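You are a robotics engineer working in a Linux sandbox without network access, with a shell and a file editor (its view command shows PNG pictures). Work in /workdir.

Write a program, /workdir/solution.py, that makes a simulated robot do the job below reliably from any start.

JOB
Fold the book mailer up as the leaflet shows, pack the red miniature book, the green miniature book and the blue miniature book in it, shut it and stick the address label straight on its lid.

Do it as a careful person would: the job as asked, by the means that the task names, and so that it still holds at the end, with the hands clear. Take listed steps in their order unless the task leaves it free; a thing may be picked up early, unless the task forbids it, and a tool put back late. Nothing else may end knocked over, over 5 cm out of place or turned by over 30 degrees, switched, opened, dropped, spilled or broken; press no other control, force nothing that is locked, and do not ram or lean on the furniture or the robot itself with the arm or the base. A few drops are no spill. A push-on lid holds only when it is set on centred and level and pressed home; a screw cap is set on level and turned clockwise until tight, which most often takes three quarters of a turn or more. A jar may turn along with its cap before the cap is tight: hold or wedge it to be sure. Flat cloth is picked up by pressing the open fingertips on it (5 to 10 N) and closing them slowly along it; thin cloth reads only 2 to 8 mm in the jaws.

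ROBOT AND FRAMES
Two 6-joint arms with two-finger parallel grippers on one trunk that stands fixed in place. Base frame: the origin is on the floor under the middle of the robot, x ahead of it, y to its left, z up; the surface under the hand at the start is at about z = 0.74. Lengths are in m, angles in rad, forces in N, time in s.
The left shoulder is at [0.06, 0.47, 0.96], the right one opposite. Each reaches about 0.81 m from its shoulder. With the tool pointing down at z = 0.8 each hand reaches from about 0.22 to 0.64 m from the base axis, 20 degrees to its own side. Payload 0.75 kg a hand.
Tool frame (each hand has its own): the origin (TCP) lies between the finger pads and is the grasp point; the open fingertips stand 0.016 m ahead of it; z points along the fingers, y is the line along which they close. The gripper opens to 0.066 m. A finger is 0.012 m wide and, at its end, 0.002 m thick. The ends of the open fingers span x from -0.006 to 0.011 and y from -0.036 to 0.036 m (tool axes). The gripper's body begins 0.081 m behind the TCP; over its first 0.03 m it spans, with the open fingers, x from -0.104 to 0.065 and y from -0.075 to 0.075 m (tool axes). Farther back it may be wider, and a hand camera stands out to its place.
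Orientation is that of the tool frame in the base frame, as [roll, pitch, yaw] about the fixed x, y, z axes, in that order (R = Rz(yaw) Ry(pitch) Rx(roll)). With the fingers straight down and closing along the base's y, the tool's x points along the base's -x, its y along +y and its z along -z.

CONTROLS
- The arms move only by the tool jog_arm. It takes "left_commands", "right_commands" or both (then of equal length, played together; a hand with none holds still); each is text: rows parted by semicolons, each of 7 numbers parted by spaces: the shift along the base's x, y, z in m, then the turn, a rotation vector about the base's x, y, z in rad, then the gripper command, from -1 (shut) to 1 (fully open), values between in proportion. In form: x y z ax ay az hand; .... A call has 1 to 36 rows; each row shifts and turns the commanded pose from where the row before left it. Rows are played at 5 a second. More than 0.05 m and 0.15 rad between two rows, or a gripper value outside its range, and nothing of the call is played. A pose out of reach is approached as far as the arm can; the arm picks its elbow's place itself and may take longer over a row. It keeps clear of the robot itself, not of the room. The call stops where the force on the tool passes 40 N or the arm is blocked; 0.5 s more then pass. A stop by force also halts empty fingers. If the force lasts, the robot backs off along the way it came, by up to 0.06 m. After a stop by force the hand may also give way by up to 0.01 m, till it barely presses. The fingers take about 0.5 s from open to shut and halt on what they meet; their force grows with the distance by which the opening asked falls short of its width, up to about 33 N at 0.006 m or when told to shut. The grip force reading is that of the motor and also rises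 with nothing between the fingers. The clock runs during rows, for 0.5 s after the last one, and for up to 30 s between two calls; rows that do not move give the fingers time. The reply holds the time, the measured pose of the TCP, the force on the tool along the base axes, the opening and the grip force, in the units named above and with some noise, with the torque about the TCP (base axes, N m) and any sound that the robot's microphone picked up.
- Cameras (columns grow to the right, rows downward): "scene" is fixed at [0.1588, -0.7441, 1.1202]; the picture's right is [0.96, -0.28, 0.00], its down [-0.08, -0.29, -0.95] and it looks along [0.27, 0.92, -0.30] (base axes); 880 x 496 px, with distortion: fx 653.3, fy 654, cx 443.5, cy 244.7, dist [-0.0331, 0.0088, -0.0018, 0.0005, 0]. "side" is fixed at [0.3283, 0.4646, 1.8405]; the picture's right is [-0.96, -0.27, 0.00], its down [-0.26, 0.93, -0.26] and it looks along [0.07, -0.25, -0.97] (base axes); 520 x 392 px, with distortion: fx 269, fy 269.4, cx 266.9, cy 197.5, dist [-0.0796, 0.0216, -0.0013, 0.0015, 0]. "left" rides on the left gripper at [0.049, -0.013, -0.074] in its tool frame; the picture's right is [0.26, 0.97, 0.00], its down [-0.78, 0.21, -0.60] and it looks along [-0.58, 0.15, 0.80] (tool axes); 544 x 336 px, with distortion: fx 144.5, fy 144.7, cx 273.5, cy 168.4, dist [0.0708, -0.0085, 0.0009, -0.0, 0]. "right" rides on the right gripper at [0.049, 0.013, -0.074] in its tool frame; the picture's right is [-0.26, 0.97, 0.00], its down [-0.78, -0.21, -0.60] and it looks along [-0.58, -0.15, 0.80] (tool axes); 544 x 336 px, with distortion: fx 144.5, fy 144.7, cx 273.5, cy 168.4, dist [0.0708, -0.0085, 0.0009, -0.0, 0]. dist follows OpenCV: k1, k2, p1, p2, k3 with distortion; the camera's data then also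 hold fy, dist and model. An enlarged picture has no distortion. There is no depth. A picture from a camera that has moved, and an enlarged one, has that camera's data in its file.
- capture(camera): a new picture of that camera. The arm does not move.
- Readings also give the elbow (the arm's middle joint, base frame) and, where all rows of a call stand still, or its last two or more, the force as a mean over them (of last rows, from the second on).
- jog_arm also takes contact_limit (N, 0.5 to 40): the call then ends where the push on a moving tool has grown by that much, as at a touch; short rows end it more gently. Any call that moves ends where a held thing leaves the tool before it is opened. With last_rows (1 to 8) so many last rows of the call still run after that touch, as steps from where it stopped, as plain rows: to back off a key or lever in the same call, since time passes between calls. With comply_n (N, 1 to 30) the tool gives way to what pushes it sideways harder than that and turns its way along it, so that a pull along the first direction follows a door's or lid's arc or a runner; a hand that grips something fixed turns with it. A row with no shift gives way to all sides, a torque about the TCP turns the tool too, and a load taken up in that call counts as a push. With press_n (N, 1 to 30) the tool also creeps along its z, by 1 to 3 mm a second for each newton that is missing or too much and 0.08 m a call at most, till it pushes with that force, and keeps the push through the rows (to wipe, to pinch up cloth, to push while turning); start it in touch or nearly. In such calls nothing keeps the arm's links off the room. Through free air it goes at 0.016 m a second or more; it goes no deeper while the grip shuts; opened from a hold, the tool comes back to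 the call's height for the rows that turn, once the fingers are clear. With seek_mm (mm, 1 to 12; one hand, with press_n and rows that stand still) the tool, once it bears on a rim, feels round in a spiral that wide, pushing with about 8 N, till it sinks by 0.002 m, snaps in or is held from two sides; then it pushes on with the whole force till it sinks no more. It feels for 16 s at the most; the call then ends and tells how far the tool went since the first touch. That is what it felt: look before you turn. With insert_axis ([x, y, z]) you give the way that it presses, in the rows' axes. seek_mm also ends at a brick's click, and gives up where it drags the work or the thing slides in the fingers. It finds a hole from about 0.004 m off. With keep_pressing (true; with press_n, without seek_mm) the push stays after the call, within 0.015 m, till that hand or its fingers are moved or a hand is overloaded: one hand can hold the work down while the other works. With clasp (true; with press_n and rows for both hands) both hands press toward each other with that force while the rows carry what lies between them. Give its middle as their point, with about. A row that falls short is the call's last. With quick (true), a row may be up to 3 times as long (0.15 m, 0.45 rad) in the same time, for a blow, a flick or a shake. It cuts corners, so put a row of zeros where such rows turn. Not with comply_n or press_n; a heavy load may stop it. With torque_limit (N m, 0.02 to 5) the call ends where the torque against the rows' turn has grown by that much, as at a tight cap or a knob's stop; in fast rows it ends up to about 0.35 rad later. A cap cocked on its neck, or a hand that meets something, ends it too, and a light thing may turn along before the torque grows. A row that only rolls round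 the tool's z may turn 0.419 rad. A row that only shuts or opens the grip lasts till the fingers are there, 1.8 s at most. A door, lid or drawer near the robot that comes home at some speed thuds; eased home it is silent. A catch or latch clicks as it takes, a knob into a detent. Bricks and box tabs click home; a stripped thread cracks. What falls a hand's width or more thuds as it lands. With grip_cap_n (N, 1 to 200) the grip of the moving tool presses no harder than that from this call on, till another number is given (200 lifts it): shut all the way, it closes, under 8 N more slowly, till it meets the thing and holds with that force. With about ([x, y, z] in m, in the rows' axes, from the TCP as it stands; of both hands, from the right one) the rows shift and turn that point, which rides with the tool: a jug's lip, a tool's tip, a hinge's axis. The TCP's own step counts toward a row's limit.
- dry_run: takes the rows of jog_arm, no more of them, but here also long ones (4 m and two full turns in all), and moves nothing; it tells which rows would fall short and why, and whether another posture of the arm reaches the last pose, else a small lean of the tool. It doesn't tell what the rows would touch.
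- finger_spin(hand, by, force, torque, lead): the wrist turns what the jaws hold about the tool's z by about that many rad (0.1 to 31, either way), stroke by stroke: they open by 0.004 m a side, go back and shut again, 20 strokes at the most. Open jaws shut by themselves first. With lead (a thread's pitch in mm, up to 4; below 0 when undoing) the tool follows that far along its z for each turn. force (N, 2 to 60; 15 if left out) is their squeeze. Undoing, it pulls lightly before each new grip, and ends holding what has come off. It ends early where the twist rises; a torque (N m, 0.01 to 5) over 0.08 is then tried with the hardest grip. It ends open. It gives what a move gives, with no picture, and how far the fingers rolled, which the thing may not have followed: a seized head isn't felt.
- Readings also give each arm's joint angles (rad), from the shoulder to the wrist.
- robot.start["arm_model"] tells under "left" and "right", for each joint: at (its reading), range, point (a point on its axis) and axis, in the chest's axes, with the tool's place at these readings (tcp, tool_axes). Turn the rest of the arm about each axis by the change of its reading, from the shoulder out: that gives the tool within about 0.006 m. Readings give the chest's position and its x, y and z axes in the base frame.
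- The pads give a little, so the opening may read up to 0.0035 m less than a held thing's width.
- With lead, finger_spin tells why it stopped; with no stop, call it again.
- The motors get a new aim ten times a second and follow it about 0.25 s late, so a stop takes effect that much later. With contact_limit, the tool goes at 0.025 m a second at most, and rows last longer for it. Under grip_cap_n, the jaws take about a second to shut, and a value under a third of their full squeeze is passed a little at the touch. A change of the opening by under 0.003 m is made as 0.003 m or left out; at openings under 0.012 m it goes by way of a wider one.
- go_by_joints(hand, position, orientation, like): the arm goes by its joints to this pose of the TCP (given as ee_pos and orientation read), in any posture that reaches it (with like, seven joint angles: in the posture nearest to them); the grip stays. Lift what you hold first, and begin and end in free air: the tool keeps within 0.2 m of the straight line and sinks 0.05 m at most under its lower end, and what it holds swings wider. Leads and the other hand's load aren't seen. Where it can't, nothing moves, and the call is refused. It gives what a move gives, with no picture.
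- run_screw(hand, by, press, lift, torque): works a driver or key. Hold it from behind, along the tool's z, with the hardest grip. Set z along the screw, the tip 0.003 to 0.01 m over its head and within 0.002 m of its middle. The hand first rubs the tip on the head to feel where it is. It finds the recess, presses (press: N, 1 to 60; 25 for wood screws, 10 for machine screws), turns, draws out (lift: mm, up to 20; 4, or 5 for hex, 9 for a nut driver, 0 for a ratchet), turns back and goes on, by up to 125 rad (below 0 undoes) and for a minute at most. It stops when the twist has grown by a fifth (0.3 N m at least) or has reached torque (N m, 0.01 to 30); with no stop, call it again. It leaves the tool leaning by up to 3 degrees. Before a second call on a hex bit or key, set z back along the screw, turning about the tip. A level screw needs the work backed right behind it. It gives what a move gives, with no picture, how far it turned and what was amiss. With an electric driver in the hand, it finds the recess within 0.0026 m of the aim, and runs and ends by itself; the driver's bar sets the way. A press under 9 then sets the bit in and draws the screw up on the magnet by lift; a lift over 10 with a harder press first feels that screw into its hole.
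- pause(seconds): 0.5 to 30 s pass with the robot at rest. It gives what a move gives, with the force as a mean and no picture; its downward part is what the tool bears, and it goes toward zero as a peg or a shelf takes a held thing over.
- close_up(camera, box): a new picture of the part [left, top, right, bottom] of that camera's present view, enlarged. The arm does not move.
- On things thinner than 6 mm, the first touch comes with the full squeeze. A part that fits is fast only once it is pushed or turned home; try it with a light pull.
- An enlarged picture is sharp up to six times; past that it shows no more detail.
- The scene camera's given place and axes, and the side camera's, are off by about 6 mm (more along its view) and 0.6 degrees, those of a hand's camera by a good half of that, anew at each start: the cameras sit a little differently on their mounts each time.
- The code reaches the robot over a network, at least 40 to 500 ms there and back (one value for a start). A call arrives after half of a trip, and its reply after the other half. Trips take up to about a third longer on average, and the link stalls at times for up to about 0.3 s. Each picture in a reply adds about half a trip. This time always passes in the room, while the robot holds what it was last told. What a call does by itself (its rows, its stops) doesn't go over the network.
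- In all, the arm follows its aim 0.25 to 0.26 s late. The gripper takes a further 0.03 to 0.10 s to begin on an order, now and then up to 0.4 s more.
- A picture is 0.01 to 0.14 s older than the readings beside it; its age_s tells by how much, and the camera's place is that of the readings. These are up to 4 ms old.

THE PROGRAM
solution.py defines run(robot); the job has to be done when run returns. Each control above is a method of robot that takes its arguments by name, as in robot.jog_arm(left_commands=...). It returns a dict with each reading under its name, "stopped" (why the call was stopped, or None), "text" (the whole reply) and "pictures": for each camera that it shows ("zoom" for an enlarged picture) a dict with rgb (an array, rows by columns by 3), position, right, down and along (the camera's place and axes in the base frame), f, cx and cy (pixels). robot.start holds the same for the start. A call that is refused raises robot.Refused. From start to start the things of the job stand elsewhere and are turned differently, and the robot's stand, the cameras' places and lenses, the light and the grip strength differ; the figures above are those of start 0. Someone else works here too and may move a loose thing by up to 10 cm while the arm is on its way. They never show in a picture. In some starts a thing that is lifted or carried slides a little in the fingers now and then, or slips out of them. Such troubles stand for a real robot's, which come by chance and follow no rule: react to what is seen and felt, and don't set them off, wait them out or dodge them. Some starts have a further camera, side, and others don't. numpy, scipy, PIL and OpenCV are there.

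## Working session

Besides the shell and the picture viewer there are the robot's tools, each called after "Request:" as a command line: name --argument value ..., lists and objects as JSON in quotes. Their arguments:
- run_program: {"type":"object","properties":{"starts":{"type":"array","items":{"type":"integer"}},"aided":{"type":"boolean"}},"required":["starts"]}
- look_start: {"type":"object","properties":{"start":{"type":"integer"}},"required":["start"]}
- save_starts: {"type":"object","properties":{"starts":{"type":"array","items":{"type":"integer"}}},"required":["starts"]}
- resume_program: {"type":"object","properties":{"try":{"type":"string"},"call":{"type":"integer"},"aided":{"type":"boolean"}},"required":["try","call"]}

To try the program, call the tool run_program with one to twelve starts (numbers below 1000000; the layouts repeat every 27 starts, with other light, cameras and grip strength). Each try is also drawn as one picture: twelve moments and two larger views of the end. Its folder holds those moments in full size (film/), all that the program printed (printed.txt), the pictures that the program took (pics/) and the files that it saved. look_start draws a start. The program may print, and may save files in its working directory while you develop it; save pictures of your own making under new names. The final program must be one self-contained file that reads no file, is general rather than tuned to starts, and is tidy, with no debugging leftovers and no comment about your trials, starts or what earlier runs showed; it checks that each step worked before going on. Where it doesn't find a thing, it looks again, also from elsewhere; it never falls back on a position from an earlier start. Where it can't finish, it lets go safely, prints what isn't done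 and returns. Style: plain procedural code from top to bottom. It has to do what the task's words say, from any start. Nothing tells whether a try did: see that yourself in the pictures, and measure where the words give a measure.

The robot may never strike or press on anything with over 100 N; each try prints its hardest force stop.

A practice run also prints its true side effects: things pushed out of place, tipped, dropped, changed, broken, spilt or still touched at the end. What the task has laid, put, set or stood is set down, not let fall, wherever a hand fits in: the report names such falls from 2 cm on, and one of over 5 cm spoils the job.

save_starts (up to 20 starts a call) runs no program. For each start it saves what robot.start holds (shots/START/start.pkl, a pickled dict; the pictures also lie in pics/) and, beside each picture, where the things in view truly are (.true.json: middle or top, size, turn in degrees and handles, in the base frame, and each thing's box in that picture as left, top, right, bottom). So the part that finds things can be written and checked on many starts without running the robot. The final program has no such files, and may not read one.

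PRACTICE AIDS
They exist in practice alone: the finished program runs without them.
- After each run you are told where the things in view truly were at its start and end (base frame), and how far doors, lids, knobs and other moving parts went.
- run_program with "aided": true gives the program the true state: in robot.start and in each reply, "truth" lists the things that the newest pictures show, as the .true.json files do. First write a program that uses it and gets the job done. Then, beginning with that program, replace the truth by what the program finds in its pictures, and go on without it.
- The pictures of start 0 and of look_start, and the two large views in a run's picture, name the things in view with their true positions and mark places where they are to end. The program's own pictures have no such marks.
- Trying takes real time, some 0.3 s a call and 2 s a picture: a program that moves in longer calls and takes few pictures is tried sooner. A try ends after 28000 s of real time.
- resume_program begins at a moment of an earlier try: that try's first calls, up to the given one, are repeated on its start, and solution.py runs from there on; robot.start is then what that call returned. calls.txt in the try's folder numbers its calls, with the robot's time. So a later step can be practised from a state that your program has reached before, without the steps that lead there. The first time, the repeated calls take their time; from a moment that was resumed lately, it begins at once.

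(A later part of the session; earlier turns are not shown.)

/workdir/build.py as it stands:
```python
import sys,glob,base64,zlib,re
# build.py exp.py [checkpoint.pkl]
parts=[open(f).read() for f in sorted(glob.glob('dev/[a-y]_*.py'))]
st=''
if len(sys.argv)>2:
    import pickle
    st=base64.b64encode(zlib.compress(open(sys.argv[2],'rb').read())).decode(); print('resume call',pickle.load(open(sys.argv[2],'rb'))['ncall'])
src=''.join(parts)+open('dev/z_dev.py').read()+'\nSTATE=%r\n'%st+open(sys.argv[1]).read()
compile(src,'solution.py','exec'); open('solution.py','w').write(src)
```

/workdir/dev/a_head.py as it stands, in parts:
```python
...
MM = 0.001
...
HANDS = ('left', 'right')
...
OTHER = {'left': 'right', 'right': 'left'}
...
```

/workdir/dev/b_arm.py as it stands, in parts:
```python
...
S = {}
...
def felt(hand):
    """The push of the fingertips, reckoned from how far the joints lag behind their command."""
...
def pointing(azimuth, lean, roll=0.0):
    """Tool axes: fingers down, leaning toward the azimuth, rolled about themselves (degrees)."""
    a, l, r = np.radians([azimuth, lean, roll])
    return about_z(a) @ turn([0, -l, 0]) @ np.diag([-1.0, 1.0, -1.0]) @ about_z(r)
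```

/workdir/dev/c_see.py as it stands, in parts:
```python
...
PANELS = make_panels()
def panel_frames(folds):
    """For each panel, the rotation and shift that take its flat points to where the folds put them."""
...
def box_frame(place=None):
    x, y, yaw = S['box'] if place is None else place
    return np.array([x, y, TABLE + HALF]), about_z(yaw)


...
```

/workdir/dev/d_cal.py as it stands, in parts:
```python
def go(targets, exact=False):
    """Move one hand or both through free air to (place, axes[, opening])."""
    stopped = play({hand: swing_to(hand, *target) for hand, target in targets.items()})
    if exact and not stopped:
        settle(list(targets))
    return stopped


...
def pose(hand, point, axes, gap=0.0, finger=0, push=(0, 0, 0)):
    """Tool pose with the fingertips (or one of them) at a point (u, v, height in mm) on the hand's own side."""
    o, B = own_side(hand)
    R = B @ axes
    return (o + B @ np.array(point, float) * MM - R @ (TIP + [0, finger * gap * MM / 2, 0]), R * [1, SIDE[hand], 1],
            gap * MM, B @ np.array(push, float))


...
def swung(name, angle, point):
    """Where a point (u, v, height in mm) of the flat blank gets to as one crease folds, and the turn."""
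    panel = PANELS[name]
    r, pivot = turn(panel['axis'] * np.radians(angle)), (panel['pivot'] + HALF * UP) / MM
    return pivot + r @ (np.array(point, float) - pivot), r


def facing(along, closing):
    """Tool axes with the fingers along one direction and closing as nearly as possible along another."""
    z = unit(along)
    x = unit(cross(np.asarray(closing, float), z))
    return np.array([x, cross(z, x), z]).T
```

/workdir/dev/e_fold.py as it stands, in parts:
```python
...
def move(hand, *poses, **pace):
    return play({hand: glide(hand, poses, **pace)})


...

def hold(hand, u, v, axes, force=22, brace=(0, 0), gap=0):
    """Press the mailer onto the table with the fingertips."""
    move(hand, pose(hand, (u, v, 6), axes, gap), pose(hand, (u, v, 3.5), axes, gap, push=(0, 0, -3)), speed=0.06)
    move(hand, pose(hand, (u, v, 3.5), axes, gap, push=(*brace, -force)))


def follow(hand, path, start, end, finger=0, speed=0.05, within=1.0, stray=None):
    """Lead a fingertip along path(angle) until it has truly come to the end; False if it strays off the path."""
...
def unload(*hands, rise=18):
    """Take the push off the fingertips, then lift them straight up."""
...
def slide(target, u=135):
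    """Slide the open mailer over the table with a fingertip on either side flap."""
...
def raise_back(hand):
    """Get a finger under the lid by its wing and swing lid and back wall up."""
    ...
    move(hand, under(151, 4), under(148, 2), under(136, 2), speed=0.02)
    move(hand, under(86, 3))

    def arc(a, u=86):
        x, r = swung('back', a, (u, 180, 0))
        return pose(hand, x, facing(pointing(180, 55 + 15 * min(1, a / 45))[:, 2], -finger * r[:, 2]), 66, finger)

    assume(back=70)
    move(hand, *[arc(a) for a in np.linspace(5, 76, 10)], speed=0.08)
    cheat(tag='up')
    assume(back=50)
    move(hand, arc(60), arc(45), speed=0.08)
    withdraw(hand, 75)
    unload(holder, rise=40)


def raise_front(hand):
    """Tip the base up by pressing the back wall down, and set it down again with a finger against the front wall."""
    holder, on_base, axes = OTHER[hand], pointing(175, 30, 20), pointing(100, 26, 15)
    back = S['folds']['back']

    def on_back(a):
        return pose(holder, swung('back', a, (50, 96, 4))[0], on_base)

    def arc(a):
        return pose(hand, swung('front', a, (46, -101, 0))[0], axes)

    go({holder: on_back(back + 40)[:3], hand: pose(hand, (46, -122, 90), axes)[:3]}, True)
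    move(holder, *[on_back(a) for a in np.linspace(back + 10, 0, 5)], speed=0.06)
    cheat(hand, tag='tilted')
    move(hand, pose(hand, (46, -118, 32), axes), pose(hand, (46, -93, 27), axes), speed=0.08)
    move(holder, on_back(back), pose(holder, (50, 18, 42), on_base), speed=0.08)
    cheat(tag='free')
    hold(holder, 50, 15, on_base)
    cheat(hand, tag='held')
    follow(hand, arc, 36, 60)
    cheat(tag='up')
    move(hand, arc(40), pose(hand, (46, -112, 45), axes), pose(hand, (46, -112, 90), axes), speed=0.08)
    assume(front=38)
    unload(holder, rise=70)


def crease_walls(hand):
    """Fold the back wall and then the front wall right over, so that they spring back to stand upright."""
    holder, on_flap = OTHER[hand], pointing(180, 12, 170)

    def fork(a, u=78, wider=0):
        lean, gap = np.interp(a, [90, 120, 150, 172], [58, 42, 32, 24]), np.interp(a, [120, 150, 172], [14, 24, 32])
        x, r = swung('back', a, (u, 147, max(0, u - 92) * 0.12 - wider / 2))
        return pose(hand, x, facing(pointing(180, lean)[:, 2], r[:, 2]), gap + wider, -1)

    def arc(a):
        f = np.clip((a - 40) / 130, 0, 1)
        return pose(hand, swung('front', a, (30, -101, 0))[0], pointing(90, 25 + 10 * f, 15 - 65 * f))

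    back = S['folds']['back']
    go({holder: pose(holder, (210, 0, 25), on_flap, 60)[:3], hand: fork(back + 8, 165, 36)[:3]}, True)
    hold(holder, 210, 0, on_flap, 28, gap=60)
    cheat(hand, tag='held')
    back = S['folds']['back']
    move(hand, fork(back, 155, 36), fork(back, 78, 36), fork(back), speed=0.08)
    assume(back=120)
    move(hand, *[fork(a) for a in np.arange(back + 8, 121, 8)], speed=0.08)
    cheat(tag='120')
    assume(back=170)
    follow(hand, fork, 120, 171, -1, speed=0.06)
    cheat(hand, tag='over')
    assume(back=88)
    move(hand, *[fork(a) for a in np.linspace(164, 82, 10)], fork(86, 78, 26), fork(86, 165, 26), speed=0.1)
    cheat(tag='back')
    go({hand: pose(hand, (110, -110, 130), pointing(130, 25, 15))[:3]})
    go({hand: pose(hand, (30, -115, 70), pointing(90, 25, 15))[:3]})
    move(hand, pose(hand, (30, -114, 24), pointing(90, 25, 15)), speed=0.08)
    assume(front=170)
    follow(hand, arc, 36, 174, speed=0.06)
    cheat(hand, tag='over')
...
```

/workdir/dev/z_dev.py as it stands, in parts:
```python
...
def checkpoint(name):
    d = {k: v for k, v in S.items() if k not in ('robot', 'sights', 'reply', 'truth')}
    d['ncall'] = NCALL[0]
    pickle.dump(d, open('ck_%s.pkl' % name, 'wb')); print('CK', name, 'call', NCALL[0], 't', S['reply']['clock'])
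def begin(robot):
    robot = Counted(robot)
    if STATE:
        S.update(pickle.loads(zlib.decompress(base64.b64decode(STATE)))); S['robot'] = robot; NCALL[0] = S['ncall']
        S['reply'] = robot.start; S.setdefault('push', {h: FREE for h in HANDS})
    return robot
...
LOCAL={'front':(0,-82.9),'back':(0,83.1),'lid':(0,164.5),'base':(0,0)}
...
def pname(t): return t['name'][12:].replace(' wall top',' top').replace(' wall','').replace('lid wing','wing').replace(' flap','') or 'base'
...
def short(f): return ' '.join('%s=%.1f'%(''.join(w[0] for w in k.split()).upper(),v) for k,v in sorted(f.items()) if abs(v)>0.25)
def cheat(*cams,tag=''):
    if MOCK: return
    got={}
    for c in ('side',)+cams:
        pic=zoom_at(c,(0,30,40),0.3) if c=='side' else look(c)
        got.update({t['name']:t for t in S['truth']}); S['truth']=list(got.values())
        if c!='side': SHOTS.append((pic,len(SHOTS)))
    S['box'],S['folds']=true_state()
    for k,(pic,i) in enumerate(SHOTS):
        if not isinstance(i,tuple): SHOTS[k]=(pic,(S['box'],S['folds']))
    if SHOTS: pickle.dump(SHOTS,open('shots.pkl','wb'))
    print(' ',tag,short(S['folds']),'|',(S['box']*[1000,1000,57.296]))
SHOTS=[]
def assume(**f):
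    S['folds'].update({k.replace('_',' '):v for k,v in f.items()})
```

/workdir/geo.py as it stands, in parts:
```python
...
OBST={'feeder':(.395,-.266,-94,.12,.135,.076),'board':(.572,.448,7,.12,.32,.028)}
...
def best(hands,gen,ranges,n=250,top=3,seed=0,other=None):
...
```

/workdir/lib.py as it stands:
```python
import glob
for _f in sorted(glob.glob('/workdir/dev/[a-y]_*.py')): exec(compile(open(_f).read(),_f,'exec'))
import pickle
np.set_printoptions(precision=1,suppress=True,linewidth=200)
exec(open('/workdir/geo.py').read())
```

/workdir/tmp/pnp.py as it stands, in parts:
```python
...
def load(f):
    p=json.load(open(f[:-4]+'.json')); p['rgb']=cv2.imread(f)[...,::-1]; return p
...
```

View /workdir/tmp/a.png

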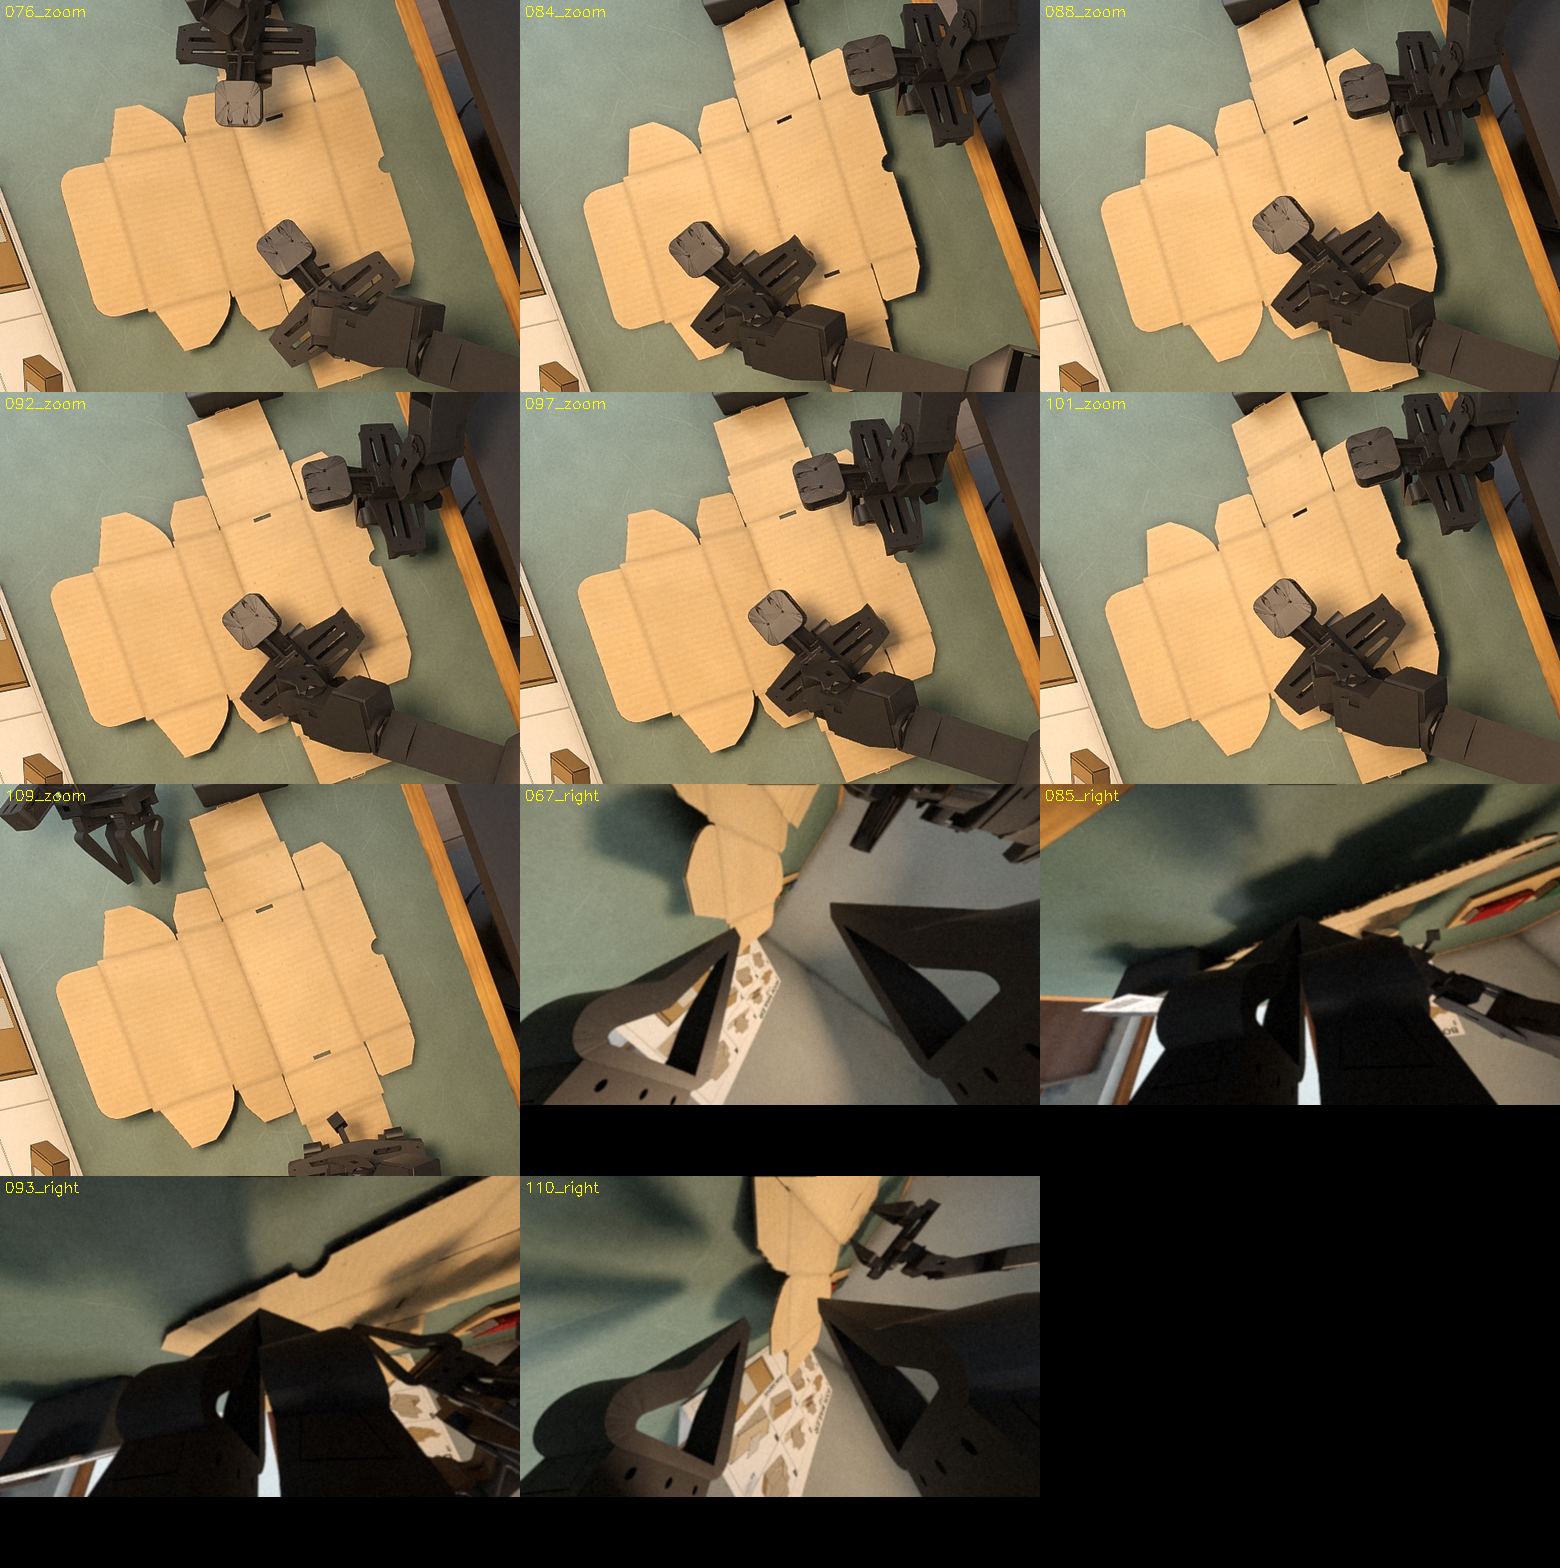

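```bash
cd /workdir && python3 - <<'E'
s=open('dev/e_fold.py').read()
a=s.index("def raise_front"); b=s.index("def crease_walls")
s=s[:a]+'''def raise_front(hand):
    """Tip the base up by pressing the back wall down, and set it down again with a finger under the front wall."""
    holder, on_base, axes = OTHER[hand], pointing(175, 30, 20), pointing(95, 27, -90)
    back = S['folds']['back']

    def on_back(a):
        return pose(holder, swung('back', a, (40, 100, 4))[0], on_base)

    def at(v, height):
        return pose(hand, (40, v, height), axes, 66, 1)

    def arc(a):
        return at(*swung('front', a, (0, -101, 0))[0][1:])

    go({holder: on_back(back + 35)[:3], hand: at(-122, 80)[:3]}, True)
    move(holder, *[on_back(a) for a in np.linspace(back + 5, back - 21, 4)], speed=0.06)
    cheat(hand, tag='tilted')
    move(hand, at(-118, 22), at(-105, 14), at(-89, 14), speed=0.08)
    move(holder, on_back(back + 5), pose(holder, (40, 14, 35), on_base), speed=0.08)
    cheat(tag='free')
    hold(holder, 40, 10, on_base)
    cheat(hand, tag='held')
    follow(hand, arc, 25, 64, 1)
    cheat(tag='up')
    move(hand, arc(40), at(-112, 40), at(-112, 90), speed=0.08)
    assume(front=38)
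    unload(holder, rise=70)


'''+s[b:]
s=s.replace("np.linspace(5, 76, 10)], speed=0.08)","np.linspace(5, 92, 12)], speed=0.08)").replace("move(hand, arc(60), arc(45), speed=0.08)","move(hand, arc(75), arc(60), arc(45), speed=0.08)")
s=s.replace("np.interp(a, [90, 120, 150, 172], [58, 42, 32, 24])","np.interp(a, [90, 120, 150, 172], [54, 42, 32, 24])")
open('dev/e_fold.py','w').write(s)
E
cat > exp/e17.py <<'E'
def run(robot):
    robot=begin(robot); S['folds']={}
    raise_back('right'); assume(back=38); cheat(tag='back'); checkpoint('back')
    slide(np.array([.41,.035,-np.pi/2])); cheat(tag='slid'); checkpoint('slid')
    raise_front('right'); cheat(tag='front'); checkpoint('front')
    crease_walls('right'); checkpoint('walls')
E
python3 build.py exp/e17.py runs/008_start15/ck_cal.pkl && python3 mock.py -q
```

```text
resume call 21
21 raise_front:753 6 card left -4 left wing
22 raise_front:755 6 card left -4 left wing
time 109.0
```

Request:
resume_program --try "008_start15" --call 21 --aided true

```text
start 15: the program crashed; ended at 151 s after 68 calls; force stops 1, the hardest at 40 N; side effects: parcel lid is still touched; parcel left inner is still touched; parcel right dust is still touched; picture: runs/031_start15/film.png
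truly, at the start (base frame, m): book mailer middle [0.338, 0.037, 0.741], turned -91.0 degrees; miniature book middle [0.586, 0.341, 0.76], turned 4.0 degrees; book mailer inside top [0.342, 0.036, 0.743], turned -91.0 degrees; miniature book middle [0.572, 0.448, 0.76], turned 7.0 degrees; miniature book middle [0.559, 0.555, 0.76], turned 10.0 degrees; address label middle [0.358, -0.263, 0.815], turned -94.0 degrees; book mailer back wall middle [0.422, 0.036, 0.741], turned to -0.0 degrees (shut 90.0, open 0.0); book mailer right outer wall middle [0.337, -0.098, 0.741], turned to -0.0 degrees (shut 90.0, open 0.0); book mailer front wall middle [0.256, 0.037, 0.741], turned to 0.0 degrees (shut 90.0, open 0.0); book mailer right back ear middle [0.419, -0.087, 0.741], turned to 0.0 degrees (shut 90.0, open 0.0); book mailer right front ear middle [0.256, -0.085, 0.741], turned to -0.0 degrees (shut 90.0, open 0.0); book mailer right wall top middle [0.337, -0.133, 0.741], turned to -0.0 degrees (shut 90.0, open 0.0); book mailer lid middle [0.503, 0.035, 0.741], turned to -0.0 degrees (shut 90.0, open 0.0); book mailer right inner wall middle [0.336, -0.167, 0.741], turned to -0.0 degrees (shut 90.0, open 0.0); book mailer right lid wing middle [0.502, -0.08, 0.741], turned to 0.0 degrees (shut 90.0, open 0.0); book mailer left outer wall middle [0.34, 0.172, 0.741], turned to -0.0 degrees (shut 90.0, open 0.0)
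truly, at the end (base frame, m): book mailer middle [0.386, 0.032, 0.741], turned -95.0 degrees; miniature book middle [0.586, 0.341, 0.76], turned 4.0 degrees; book mailer inside top [0.39, 0.031, 0.743], turned -95.0 degrees; miniature book middle [0.572, 0.448, 0.76], turned 7.0 degrees; miniature book middle [0.559, 0.555, 0.76], turned 10.0 degrees; address label middle [0.358, -0.263, 0.815], turned -94.0 degrees; book mailer right lid wing middle [0.328, -0.071, 0.799], turned to -47.9 degrees (shut 90.0, open 0.0); book mailer left inner wall middle [0.405, 0.235, 0.742], turned to 0.0 degrees (shut 90.0, open 0.0); book mailer left wall top middle [0.402, 0.201, 0.742], turned to -0.0 degrees (shut 90.0, open 0.0); book mailer right front ear middle [0.3, -0.083, 0.761], turned to 0.0 degrees (shut 90.0, open 0.0); book mailer right outer wall middle [0.374, -0.103, 0.744], turned to 3.6 degrees (shut 90.0, open 0.0); book mailer right back ear middle [0.405, -0.092, 0.764], turned to -16.8 degrees (shut 90.0, open 0.0); book mailer left outer wall middle [0.398, 0.166, 0.742], turned to 0.0 degrees (shut 90.0, open 0.0); book mailer right wall top middle [0.37, -0.137, 0.746], turned to 3.3 degrees (shut 90.0, open 0.0); book mailer left back ear middle [0.428, 0.15, 0.764], turned to -16.6 degrees (shut 90.0, open 0.0); book mailer lid middle [0.336, 0.036, 0.781], turned to 30.2 degrees (shut 90.0, open 0.0)
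truly, parts that move: book mailer back wall turns from 90 (shut) to 0 (open) degrees: -0 at the start, -0 to 93 on the way, 93 at the end; book mailer right outer wall turns from 90 (shut) to 0 (open) degrees: -0 at the start, -0 to 3.7 on the way, 3.6 at the end; book mailer front wall turns from 90 (shut) to 0 (open) degrees: 0 at the start, 0 to 80.2 on the way, 39.7 at the end; book mailer right back ear turns from 90 (shut) to 0 (open) degrees: 0 at the start, -16.8 to 0 on the way, -16.8 at the end; book mailer right front ear turns from 90 (shut) to 0 (open) degrees: -0 at the start, -0 to -0 on the way, 0 at the end; book mailer right wall top turns from 90 (shut) to 0 (open) degrees: -0 at the start, -0 to 3.4 on the way, 3.3 at the end; book mailer lid turns from 90 (shut) to 0 (open) degrees: -0 at the start, -0 to 30.2 on the way, 30.2 at the end; book mailer right inner wall turns from 90 (shut) to 0 (open) degrees: -0 at the start, -0 to 1 on the way, 1 at the end
  held  | [338.6  36.3 -90.5]
  held RW=9.2 | [339.8  35.9 -90.7]
  up B=84.9 L=8.1 RW=9.9 | [339.7  35.9 -90.7]
  back B=37.0 L=0.8 RW=9.8 | [339.9  35.8 -90.7]
CK back call 49 t 80.0
  slid B=37.0 L=0.8 RW=9.8 | [406.3  33.  -90.5]
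CK slid call 57 t 94.0
  tilted B=35.0 B=35.0 L=0.4 RW=9.8 | [407.9  32.8 -90.5]
  free B=34.4 B=26.0 L=0.3 RW=9.8 | [408.1  33.  -90.5]
  held B=33.8 F=25.3 LO=0.7 RO=0.5 RW=9.8 | [411.4  31.2 -88.6]
  up B=33.8 F=80.2 LO=0.7 RO=0.5 RW=9.8 | [411.4  31.1 -88.6]
  front B=33.8 F=39.7 LO=0.7 RO=0.4 RW=9.8 | [411.8  30.9 -88.7]
CK front call 77 t 123.4
stopped: stopped in row 5 (left hand): the force on the tool passed its limit at 40 N (the readings are from after the stop); the commanded pose is now the measured one
  held B=33.8 F=39.7 RI=1.0 RO=0.4 RT=1.2 RW=9.7 | [411.7  31.  -88.7]
  120 B=93.0 B=2.0 F=39.7 LBE=-1.1 LI=0.3 LO=1.9 LT=-0.3 L=4.2 RBE=-1.1 RI=1.0 RO=2.9 RT=1.2 RW=-0.7 | [392.5  30.9 -93.3]
Traceback (most recent call last):
  File "solution.py", line 899, in run
    crease_walls('right'); checkpoint('walls')
    ~~~~~~~~~~~~^^^^^^^^^
  File "solution.py", line 790, in crease_walls
    follow(hand, fork, 120, 171, -1, speed=0.06)
    ~~~~~~^^^^^^^^^^^^^^^^^^^^^^^^^^^^^^^^^^^^^^
  File "solution.py", line 648, in follow
    if move(hand, *[path(a) for a in steps], speed=speed):
       ~~~~^^^^^^^^^^^^^^^^^^^^^^^^^^^^^^^^^^^^^^^^^^^^^^
  File "solution.py", line 626, in move
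    return play({hand: glide(hand, poses, **pace)})
                       ~~~~~^^^^^^^^^^^^^^^^^^^^^
  File "solution.py", line 237, in glide
    raise Trouble('the %s hand cannot reach %s' % (hand, np.round(p, 3)))
<run_path>.Trouble: the right hand cannot reach [ 0.3 -0.1  0.7]
```

View /workdir/runs/031_start15/film.png

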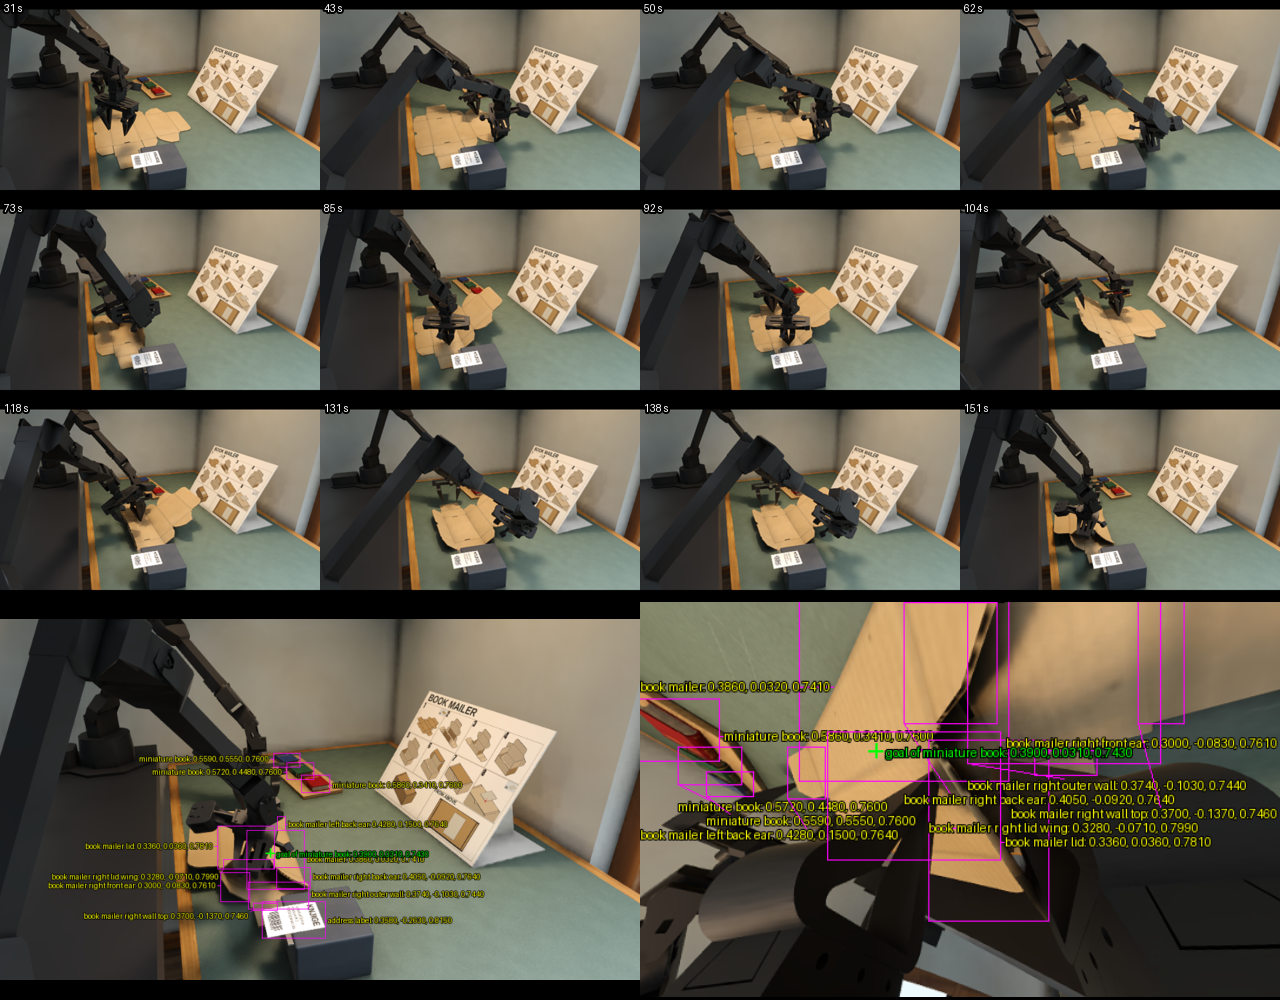

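```bash
cd /workdir && ls runs/031_start15 runs/026_start15 | head -30; tail -5 runs/031_start15/calls.txt | cut -c1-300; ls runs/031_start15/pics | tail -5; grep -n "now\|def true_state" -n runs/026_start15/solution.py 2>/dev/null | head; python3 - <<'E'
import json,glob
for f in glob.glob('/workdir/shots/15/pics/000_side.true.json'):
    d=json.load(open(f)); d=d if isinstance(d,list) else d.get('things',d.get('truth'))
    for t in d:
        if any(k in t['name'] for k in ('back wall','left back ear','left lid wing','left inner','left wall top','left outer','tuck','mailer lid')): print({k:v for k,v in t.items() if k not in('box',)})
E
```

```text
runs/026_start15:
calls.txt
ck_back.pkl
film
film.png
pics
printed.txt
shots.pkl
solution.py

runs/031_start15:
calls.txt
ck_back.pkl
ck_front.pkl
ck_slid.pkl
film
film.png
pics
printed.txt
shots.pkl
solution.py
85 137.9 s capture
86 141.1 s jog_arm
87 146.4 s jog_arm
88 146.8 s close_up
89 150.8 s jog_arm
106_zoom.png
107_right.json
107_right.png
112_zoom.json
112_zoom.png
706:        if 'now' in t and abs(t['now']) > 0.15: o.append('%s=%.1f' % (SHORT.get(t['name'][12:], t['name'][12:]), t['now']))
724:    return {SHORT.get(t['name'][12:], t['name'][12:]): t['now'] for t in S.get('truth', []) if 'now' in t}
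739:def true_state():
741:    f=dict(S['folds']); f.update({pname(t):t['now'] for t in T if 'now' in t and pname(t) in PANELS}); F=panel_frames(f)
{'name': 'book mailer back wall', 'centre': [0.422, 0.036, 0.741], 'moves': 'turns', 'axis': [-0.01, -1.0, 0.0], 'pivot': [0.39, 0.036, 0.741], 'now': -0.0, 'shut_open': [90.0, 0.0]}
{'name': 'book mailer lid', 'centre': [0.503, 0.035, 0.741], 'moves': 'turns', 'axis': [-0.01, -1.0, 0.0], 'pivot': [0.453, 0.035, 0.741], 'now': -0.0, 'shut_open': [90.0, 0.0]}
{'name': 'book mailer left outer wall', 'centre': [0.34, 0.172, 0.741], 'moves': 'turns', 'axis': [1.0, -0.01, 0.0], 'pivot': [0.339, 0.14, 0.741], 'now': -0.0, 'shut_open': [90.0, 0.0]}
```

```bash
cd /workdir && python3 - <<'E'
s=open('dev/z_dev.py').read()
a=s.index("def true_state"); b=s.index("def cheat(")
s=s[:a]+'''LOCAL['tuck']=(0,242)
def true_state():
    T=[t for t in S.get('truth',[]) if t['name'].startswith('book mailer') and 'centre' in t and pname(t) in LOCAL]
    f=dict(S['folds']); f.update({pname(t):t['now'] for t in T if 'now' in t})
    if len(T)<3: return S['box'],f
    seen=[pname(t) for t in T]
    free=['base']+[k for k in PANELS if k!='base' and (abs(f.get(k,0)-93)<0.05 or k not in seen and any(PANELS[n]['parent']==k for n in seen))]
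    def res(x):
        F=panel_frames({**f,**dict(zip(free,x[3:]))}); o,B=box_frame(x[:3])
        return np.r_[np.concatenate([o+B@(F[pname(t)][0]@np.r_[LOCAL[pname(t)],0]*MM+F[pname(t)][1])-t['centre'] for t in T]),[(a-f.get(k,0))*1e-5 for k,a in zip(free,x[3:])]]
    r=least_squares(res,np.r_[S['box'],[f.get(k,0) for k in free]]); f.update(zip(free,r.x[3:]))
    if abs(f['base'])<1: f['base']=0
    if np.abs(r.fun).max()>.003: print('   misfit',np.abs(r.fun).max()*1000)
    return r.x[:3],f
def short(f): return ' '.join('%s=%.0f'%('tilt' if k=='base' else ''.join(w[0] for w in k.split()).upper(),v) for k,v in sorted(f.items()) if abs(v)>1.5)
'''+s[b:]
s=s.replace("    got={}\n    for c in ('side',)+cams:","    got={}; S['truth']=[]\n    for c in ('side',)+cams:")
s=s.replace("print(' ',tag,short(S['folds']),'|',(S['box']*[1000,1000,57.296]))","print(' ',tag,short(S['folds']),'|',(S['box']*[1000,1000,57.296]),*[box_frame()[1].T@felt(h) for h in cams if h in HANDS])")
open('dev/z_dev.py','w').write(s)
s=open('dev/e_fold.py').read()
s=s.replace("hold(holder, 210, 0, on_flap, 28, gap=60)","hold(holder, 210, 0, on_flap, gap=60)")
s=s.replace('''    move(hand, pose(hand, (u, v, 3.5), axes, gap, push=(*brace, -force)))
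''','''    while move(hand, pose(hand, (u, v, 3.5), axes, gap, push=(*brace, -force))) and force > 10:
        force -= 5
''')
s=s.replace('''    move(hand, *[fork(a) for a in np.arange(back + 8, 121, 8)], speed=0.08)
    cheat(tag='120')
    assume(back=170)
    follow(hand, fork, 120, 171, -1, speed=0.06)
    cheat(hand, tag='over')
''','''    for first, last in ((back, 100), (100, 120), (120, 140), (140, 155), (155, 171)):
        assume(back=last)
        move(hand, *[fork(a) for a in np.linspace(first, last, 2 + int(last - first) // 8)[1:]], speed=0.08)
        cheat(hand, tag=last)
''')
open('dev/e_fold.py','w').write(s)
E
cat > exp/e17.py <<'E'
def run(robot):
    robot=begin(robot); S['folds']['base']=0
    crease_walls('right'); checkpoint('walls')
E
python3 build.py exp/e17.py runs/031_start15/ck_front.pkl && python3 mock.py -q
```

```text
resume call 77
time 46.800000000000026
```

Request:
resume_program --try "031_start15" --call 77 --aided true

```text
start 15: the program crashed; ended at 182 s after 36 calls; force stops 2, the hardest at 45 N; side effects: parcel lid is still touched; parcel right dust is still touched; picture: runs/032_start15/film.png
truly, at the start (base frame, m): book mailer middle [0.338, 0.037, 0.741], turned -91.0 degrees; miniature book middle [0.586, 0.341, 0.76], turned 4.0 degrees; book mailer inside top [0.342, 0.036, 0.743], turned -91.0 degrees; miniature book middle [0.572, 0.448, 0.76], turned 7.0 degrees; miniature book middle [0.559, 0.555, 0.76], turned 10.0 degrees; address label middle [0.358, -0.263, 0.815], turned -94.0 degrees; book mailer back wall middle [0.422, 0.036, 0.741], turned to -0.0 degrees (shut 90.0, open 0.0); book mailer right outer wall middle [0.337, -0.098, 0.741], turned to -0.0 degrees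 (shut 90.0, open 0.0); book mailer front wall middle [0.256, 0.037, 0.741], turned to 0.0 degrees (shut 90.0, open 0.0); book mailer right back ear middle [0.419, -0.087, 0.741], turned to 0.0 degrees (shut 90.0, open 0.0); book mailer right front ear middle [0.256, -0.085, 0.741], turned to -0.0 degrees (shut 90.0, open 0.0); book mailer right wall top middle [0.337, -0.133, 0.741], turned to -0.0 degrees (shut 90.0, open 0.0); book mailer lid middle [0.503, 0.035, 0.741], turned to -0.0 degrees (shut 90.0, open 0.0); book mailer right inner wall middle [0.336, -0.167, 0.741], turned to -0.0 degrees (shut 90.0, open 0.0); book mailer right lid wing middle [0.502, -0.08, 0.741], turned to 0.0 degrees (shut 90.0, open 0.0); book mailer left outer wall middle [0.34, 0.172, 0.741], turned to -0.0 degrees (shut 90.0, open 0.0)
truly, at the end (base frame, m): book mailer middle [0.502, 0.036, 0.741], turned -166.0 degrees; miniature book middle [0.586, 0.341, 0.76], turned 4.0 degrees; book mailer inside top [0.503, 0.032, 0.743], turned -166.0 degrees; miniature book middle [0.572, 0.448, 0.76], turned 7.0 degrees; miniature book middle [0.559, 0.555, 0.76], turned 10.0 degrees; address label middle [0.358, -0.263, 0.815], turned -94.0 degrees; book mailer right lid wing middle [0.387, 0.038, 0.808], turned to -29.8 degrees (shut 90.0, open 0.0); book mailer right back ear middle [0.406, -0.018, 0.772], turned to -74.7 degrees (shut 90.0, open 0.0); book mailer right outer wall middle [0.371, 0.004, 0.743], turned to 2.7 degrees (shut 90.0, open 0.0); book mailer right front ear middle [0.365, 0.081, 0.758], turned to -0.0 degrees (shut 90.0, open 0.0); book mailer right wall top middle [0.337, -0.004, 0.745], turned to -2.7 degrees (shut 90.0, open 0.0); book mailer lid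 middle [0.493, 0.073, 0.801], turned to -33.9 degrees (shut 90.0, open 0.0); book mailer right inner wall middle [0.304, -0.012, 0.743], turned to -2.7 degrees (shut 90.0, open 0.0); book mailer back wall middle [0.507, 0.015, 0.752], turned to 161.5 degrees (shut 90.0, open 0.0); book mailer front wall middle [0.484, 0.111, 0.759], turned to 33.0 degrees (shut 90.0, open 0.0); book mailer tuck flap middle [0.482, 0.119, 0.863], turned to 0.0 degrees (shut 90.0, open 0.0)
truly, parts that move: book mailer back wall turns from 90 (shut) to 0 (open) degrees: -0 at the start, -0 to 161.5 on the way, 161.5 at the end; book mailer right outer wall turns from 90 (shut) to 0 (open) degrees: -0 at the start, -12.4 to 3.9 on the way, 2.7 at the end; book mailer front wall turns from 90 (shut) to 0 (open) degrees: 0 at the start, 0 to 80.2 on the way, 33 at the end; book mailer right back ear turns from 90 (shut) to 0 (open) degrees: 0 at the start, -74.7 to 0 on the way, -74.7 at the end; book mailer right front ear turns from 90 (shut) to 0 (open) degrees: -0 at the start, -0 to -0 on the way, -0 at the end; book mailer right wall top turns from 90 (shut) to 0 (open) degrees: -0 at the start, -11.3 to 3.3 on the way, -2.7 at the end; book mailer lid turns from 90 (shut) to 0 (open) degrees: -0 at the start, -33.9 to 28.5 on the way, -33.9 at the end; book mailer right inner wall turns from 90 (shut) to 0 (open) degrees: -0 at the start, -10.2 to 1 on the way, -2.7 at the end
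  held B=34 F=39 RW=10 | [411.8  31.  -88.7] [ 0.8 -1.1  0.7]
   misfit 7.554698030451279
  100 B=94 F=36 LO=2 L=3 RW=10 | [409.5  32.1 -89.2] [-4.3  1.4  0.2]
   misfit 3.871044386644096
  120 B=115 tilt=2 F=40 L=2 RO=2 RT=2 RW=-8 | [408.2  31.2 -89.5] [-4.8  0.2 -0.3]
  140 B=134 F=40 RBE=-2 RT=3 RW=-19 | [408.6  30.6 -89.5] [-8.   2.3 -1.7]
  155 B=142 F=40 LBE=-11 L=8 RBE=-11 RT=3 RW=-36 | [408.7  30.7 -89.5] [ -9.3   2.3 -12. ]
  171 B=150 F=33 LBE=-29 L=28 RBE=-29 RT=3 RW=-48 | [408.7  30.7 -89.5] [-8.1  1.6 -6.3]
stopped: stopped in row 3 (left hand): the force on the tool passed its limit at 45 N (the readings are from after the stop); the commanded pose is now the measured one
  back B=149 F=33 LBE=-34 L=21 RBE=-34 RT=3 RW=-47 | [408.8  30.6 -89.5]
stopped: stopped in row 3 (right hand): the force on the tool passed its limit at 40 N (the readings are from after the stop); the commanded pose is now the measured one
  over B=162 F=33 LBE=-34 L=-34 RBE=-74 RI=-3 RO=3 RT=-3 RW=-30 | [ 502.2   35.7 -166.4] [ -5.1  -1.8 -17. ]
Traceback (most recent call last):
  File "solution.py", line 902, in run
    crease_walls('right'); checkpoint('walls')
    ~~~~~~~~~~~~^^^^^^^^^
  File "solution.py", line 802, in crease_walls
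    move(hand, *[arc(a) for a in np.linspace(166, 70, 9)], pose(hand, (30, -85, 100), pointing(90, 25, 15)), speed=0.08)
    ~~~~^^^^^^^^^^^^^^^^^^^^^^^^^^^^^^^^^^^^^^^^^^^^^^^^^^^^^^^^^^^^^^^^^^^^^^^^^^^^^^^^^^^^^^^^^^^^^^^^^^^^^^^^^^^^^^^^
  File "solution.py", line 626, in move
    return play({hand: glide(hand, poses, **pace)})
                       ~~~~~^^^^^^^^^^^^^^^^^^^^^
  File "solution.py", line 237, in glide
    raise Trouble('the %s hand cannot reach %s' % (hand, np.round(p, 3)))
<run_path>.Trouble: the right hand cannot reach [0.5 0.  0.8]
```

```bash
cd /workdir
python3 - <<'E'
s=open('dev/e_fold.py').read()
a=s.index("def raise_front")
s=s[:a]+'''def raise_front(hand):
    """Tip the base up by pressing the back wall down, set it down with a finger under the front wall, and crease that."""
    holder, on_base, axes = OTHER[hand], pointing(175, 30, 20), pointing(95, 27, -90)
    back = S['folds']['back']

    def on_back(a):
        return pose(holder, swung('back', a, (40, 100, 4))[0], on_base)

    def at(v, height, u=45):
        return pose(hand, (u, v, height), axes, 66, 1)

    def arc(a):
        return at(*swung('front', a, (0, -102, 0))[0][1:], np.interp(a, [60, 120], [45, 65]))

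    go({holder: on_back(back + 35)[:3], hand: at(-122, 80)[:3]}, True)
    move(holder, *[on_back(a) for a in np.linspace(back + 5, back - 19, 4)], speed=0.06)
    move(hand, at(-118, 22), at(-105, 12), at(-88, 12), speed=0.08)
    move(holder, on_back(back + 5), pose(holder, (40, 22, 30), on_base), speed=0.08)
    hold(holder, 40, 18, on_base)
    cheat(hand, tag='held')
    assume(front=138)
    follow(hand, arc, 25, 138, 1, speed=0.06)
    cheat(hand, tag='over')
    assume(front=75)
    move(hand, *[arc(a) for a in (120, 100, 80, 60)], at(-100, 90), speed=0.1)
    unload(holder, rise=90)


def crease_back(hand):
    """Take the lid between the fingers and fold the back wall well past upright."""
    holder, on_flap = OTHER[hand], pointing(180, 12, 170)

    def fork(a, u=78, wider=0):
        x, r = swung('back', a, (u, 145, max(0, u - 92) * 0.12 - wider / 2))
        return pose(hand, x, facing(pointing(180, np.interp(a, [90, 140], [54, 38]))[:, 2], r[:, 2]),
                    np.interp(a, [110, 140], [14, 22]) + wider, -1)

    back = S['folds']['back']
    go({holder: pose(holder, (205, 0, 25), on_flap, 60)[:3], hand: fork(back + 8, 165, 36)[:3]}, True)
    hold(holder, 205, 0, on_flap, gap=60)
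    cheat(hand, tag='held')
    back = S['folds']['back']
    move(hand, fork(back, 155, 36), fork(back, 78, 36), fork(back), speed=0.08)
    assume(back=140)
    follow(hand, fork, back, 142, -1, speed=0.08)
    cheat(hand, tag='over')
    assume(back=72)
    move(hand, *[fork(a) for a in np.linspace(135, 74, 8)], fork(74, 78, 26), fork(74, 165, 26), speed=0.1)
    cheat(tag='back')
'''
s=s.replace("def hold(hand, u, v, axes, force=22,","def hold(hand, u, v, axes, force=18,")
s=s.replace("        force -= 5\n","        force -= 5\n    print('    hold', S['reply'][hand + '_wrist_force'])\n")
open('dev/e_fold.py','w').write(s)
E
cat > exp/e17.py <<'E'
def run(robot):
    robot=begin(robot)
    raise_front('left'); cheat(tag='front'); checkpoint('front')
    crease_back('left'); checkpoint('walls')
E
python3 build.py exp/e17.py runs/031_start15/ck_slid.pkl && python3 mock.py -q
cat > tmp/s2.py <<'E'
exec(open('lib.py').read())
S.update(pickle.load(open('runs/008_start15/ck_cal.pkl','rb')))
S['box']=np.array([.41,.035,np.radians(-90)])
OBST.pop('feeder')
import sys
wall=sys.argv[1]; s=1 if wall=='back' else -1; ear='right %s ear'%wall
def at(a,e,sv,off):
    R,t=panel_frames({wall:a,ear:e})[ear]; return (R@np.array([137,s*(51.5+sv),-off])*MM+t)/MM+[0,0,1.5]
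def gen(h,a0,l0,r0,a1,l1,r1):
    out=[]
    for a,e,f,off,touch in ((70,-5,0,22,0),(88,10,0,6,1),(85,60,.45,4,1),(72,125,1,4,1)):
        A=pointing(a0+f*(a1-a0),l0+f*(l1-l0),r0+f*(r1-r0)); F={'front':72,'back':72,wall:a,ear:e}
        out.append((pose(h,at(a,e,24,off),A),F,0,[ear] if touch else []))
    return out
best(HANDS,gen,[(150,215),(15,50),(-100,100),(120,200),(8,40),(-100,100)] if s>0 else [(100,200),(5,35),(-100,100),(100,200),(5,35),(-100,100)],n=300)
E
(python3 tmp/s2.py back > tmp/o1 &  python3 tmp/s2.py front > tmp/o2; wait); cat tmp/o1 tmp/o2
```

```text
resume call 57
1 raise_front:755 6 card right -5 right wing
2 raise_front:756 8 card right -5 right wing
6 follow:650 20 hands 18 r plate-mount
9 crease_back:778 23 table right -11 finger-feeder; hands 13 r plate-mount
10 hold:637 3 table right -19 finger-feeder
11 hold:638 3 table right -19 finger-feeder
time 41.80000000000001
8 r f13/right back ear @0 [213, 49, 40, 158, 37, 17]
8 l f-13/left back ear @0 [213, 50, 33, 160, 36, 29]
8 r f13/right back ear @0 [211, 50, 42, 162, 37, 48]
9 l wrist @2 [100, 35, -87, 140, 5, 82]
9 r f-13/right front ear @0 [103, 33, -83, 142, 6, 94]
9 r f-13/right front ear @0 [102, 33, -77, 145, 5, 74]
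```

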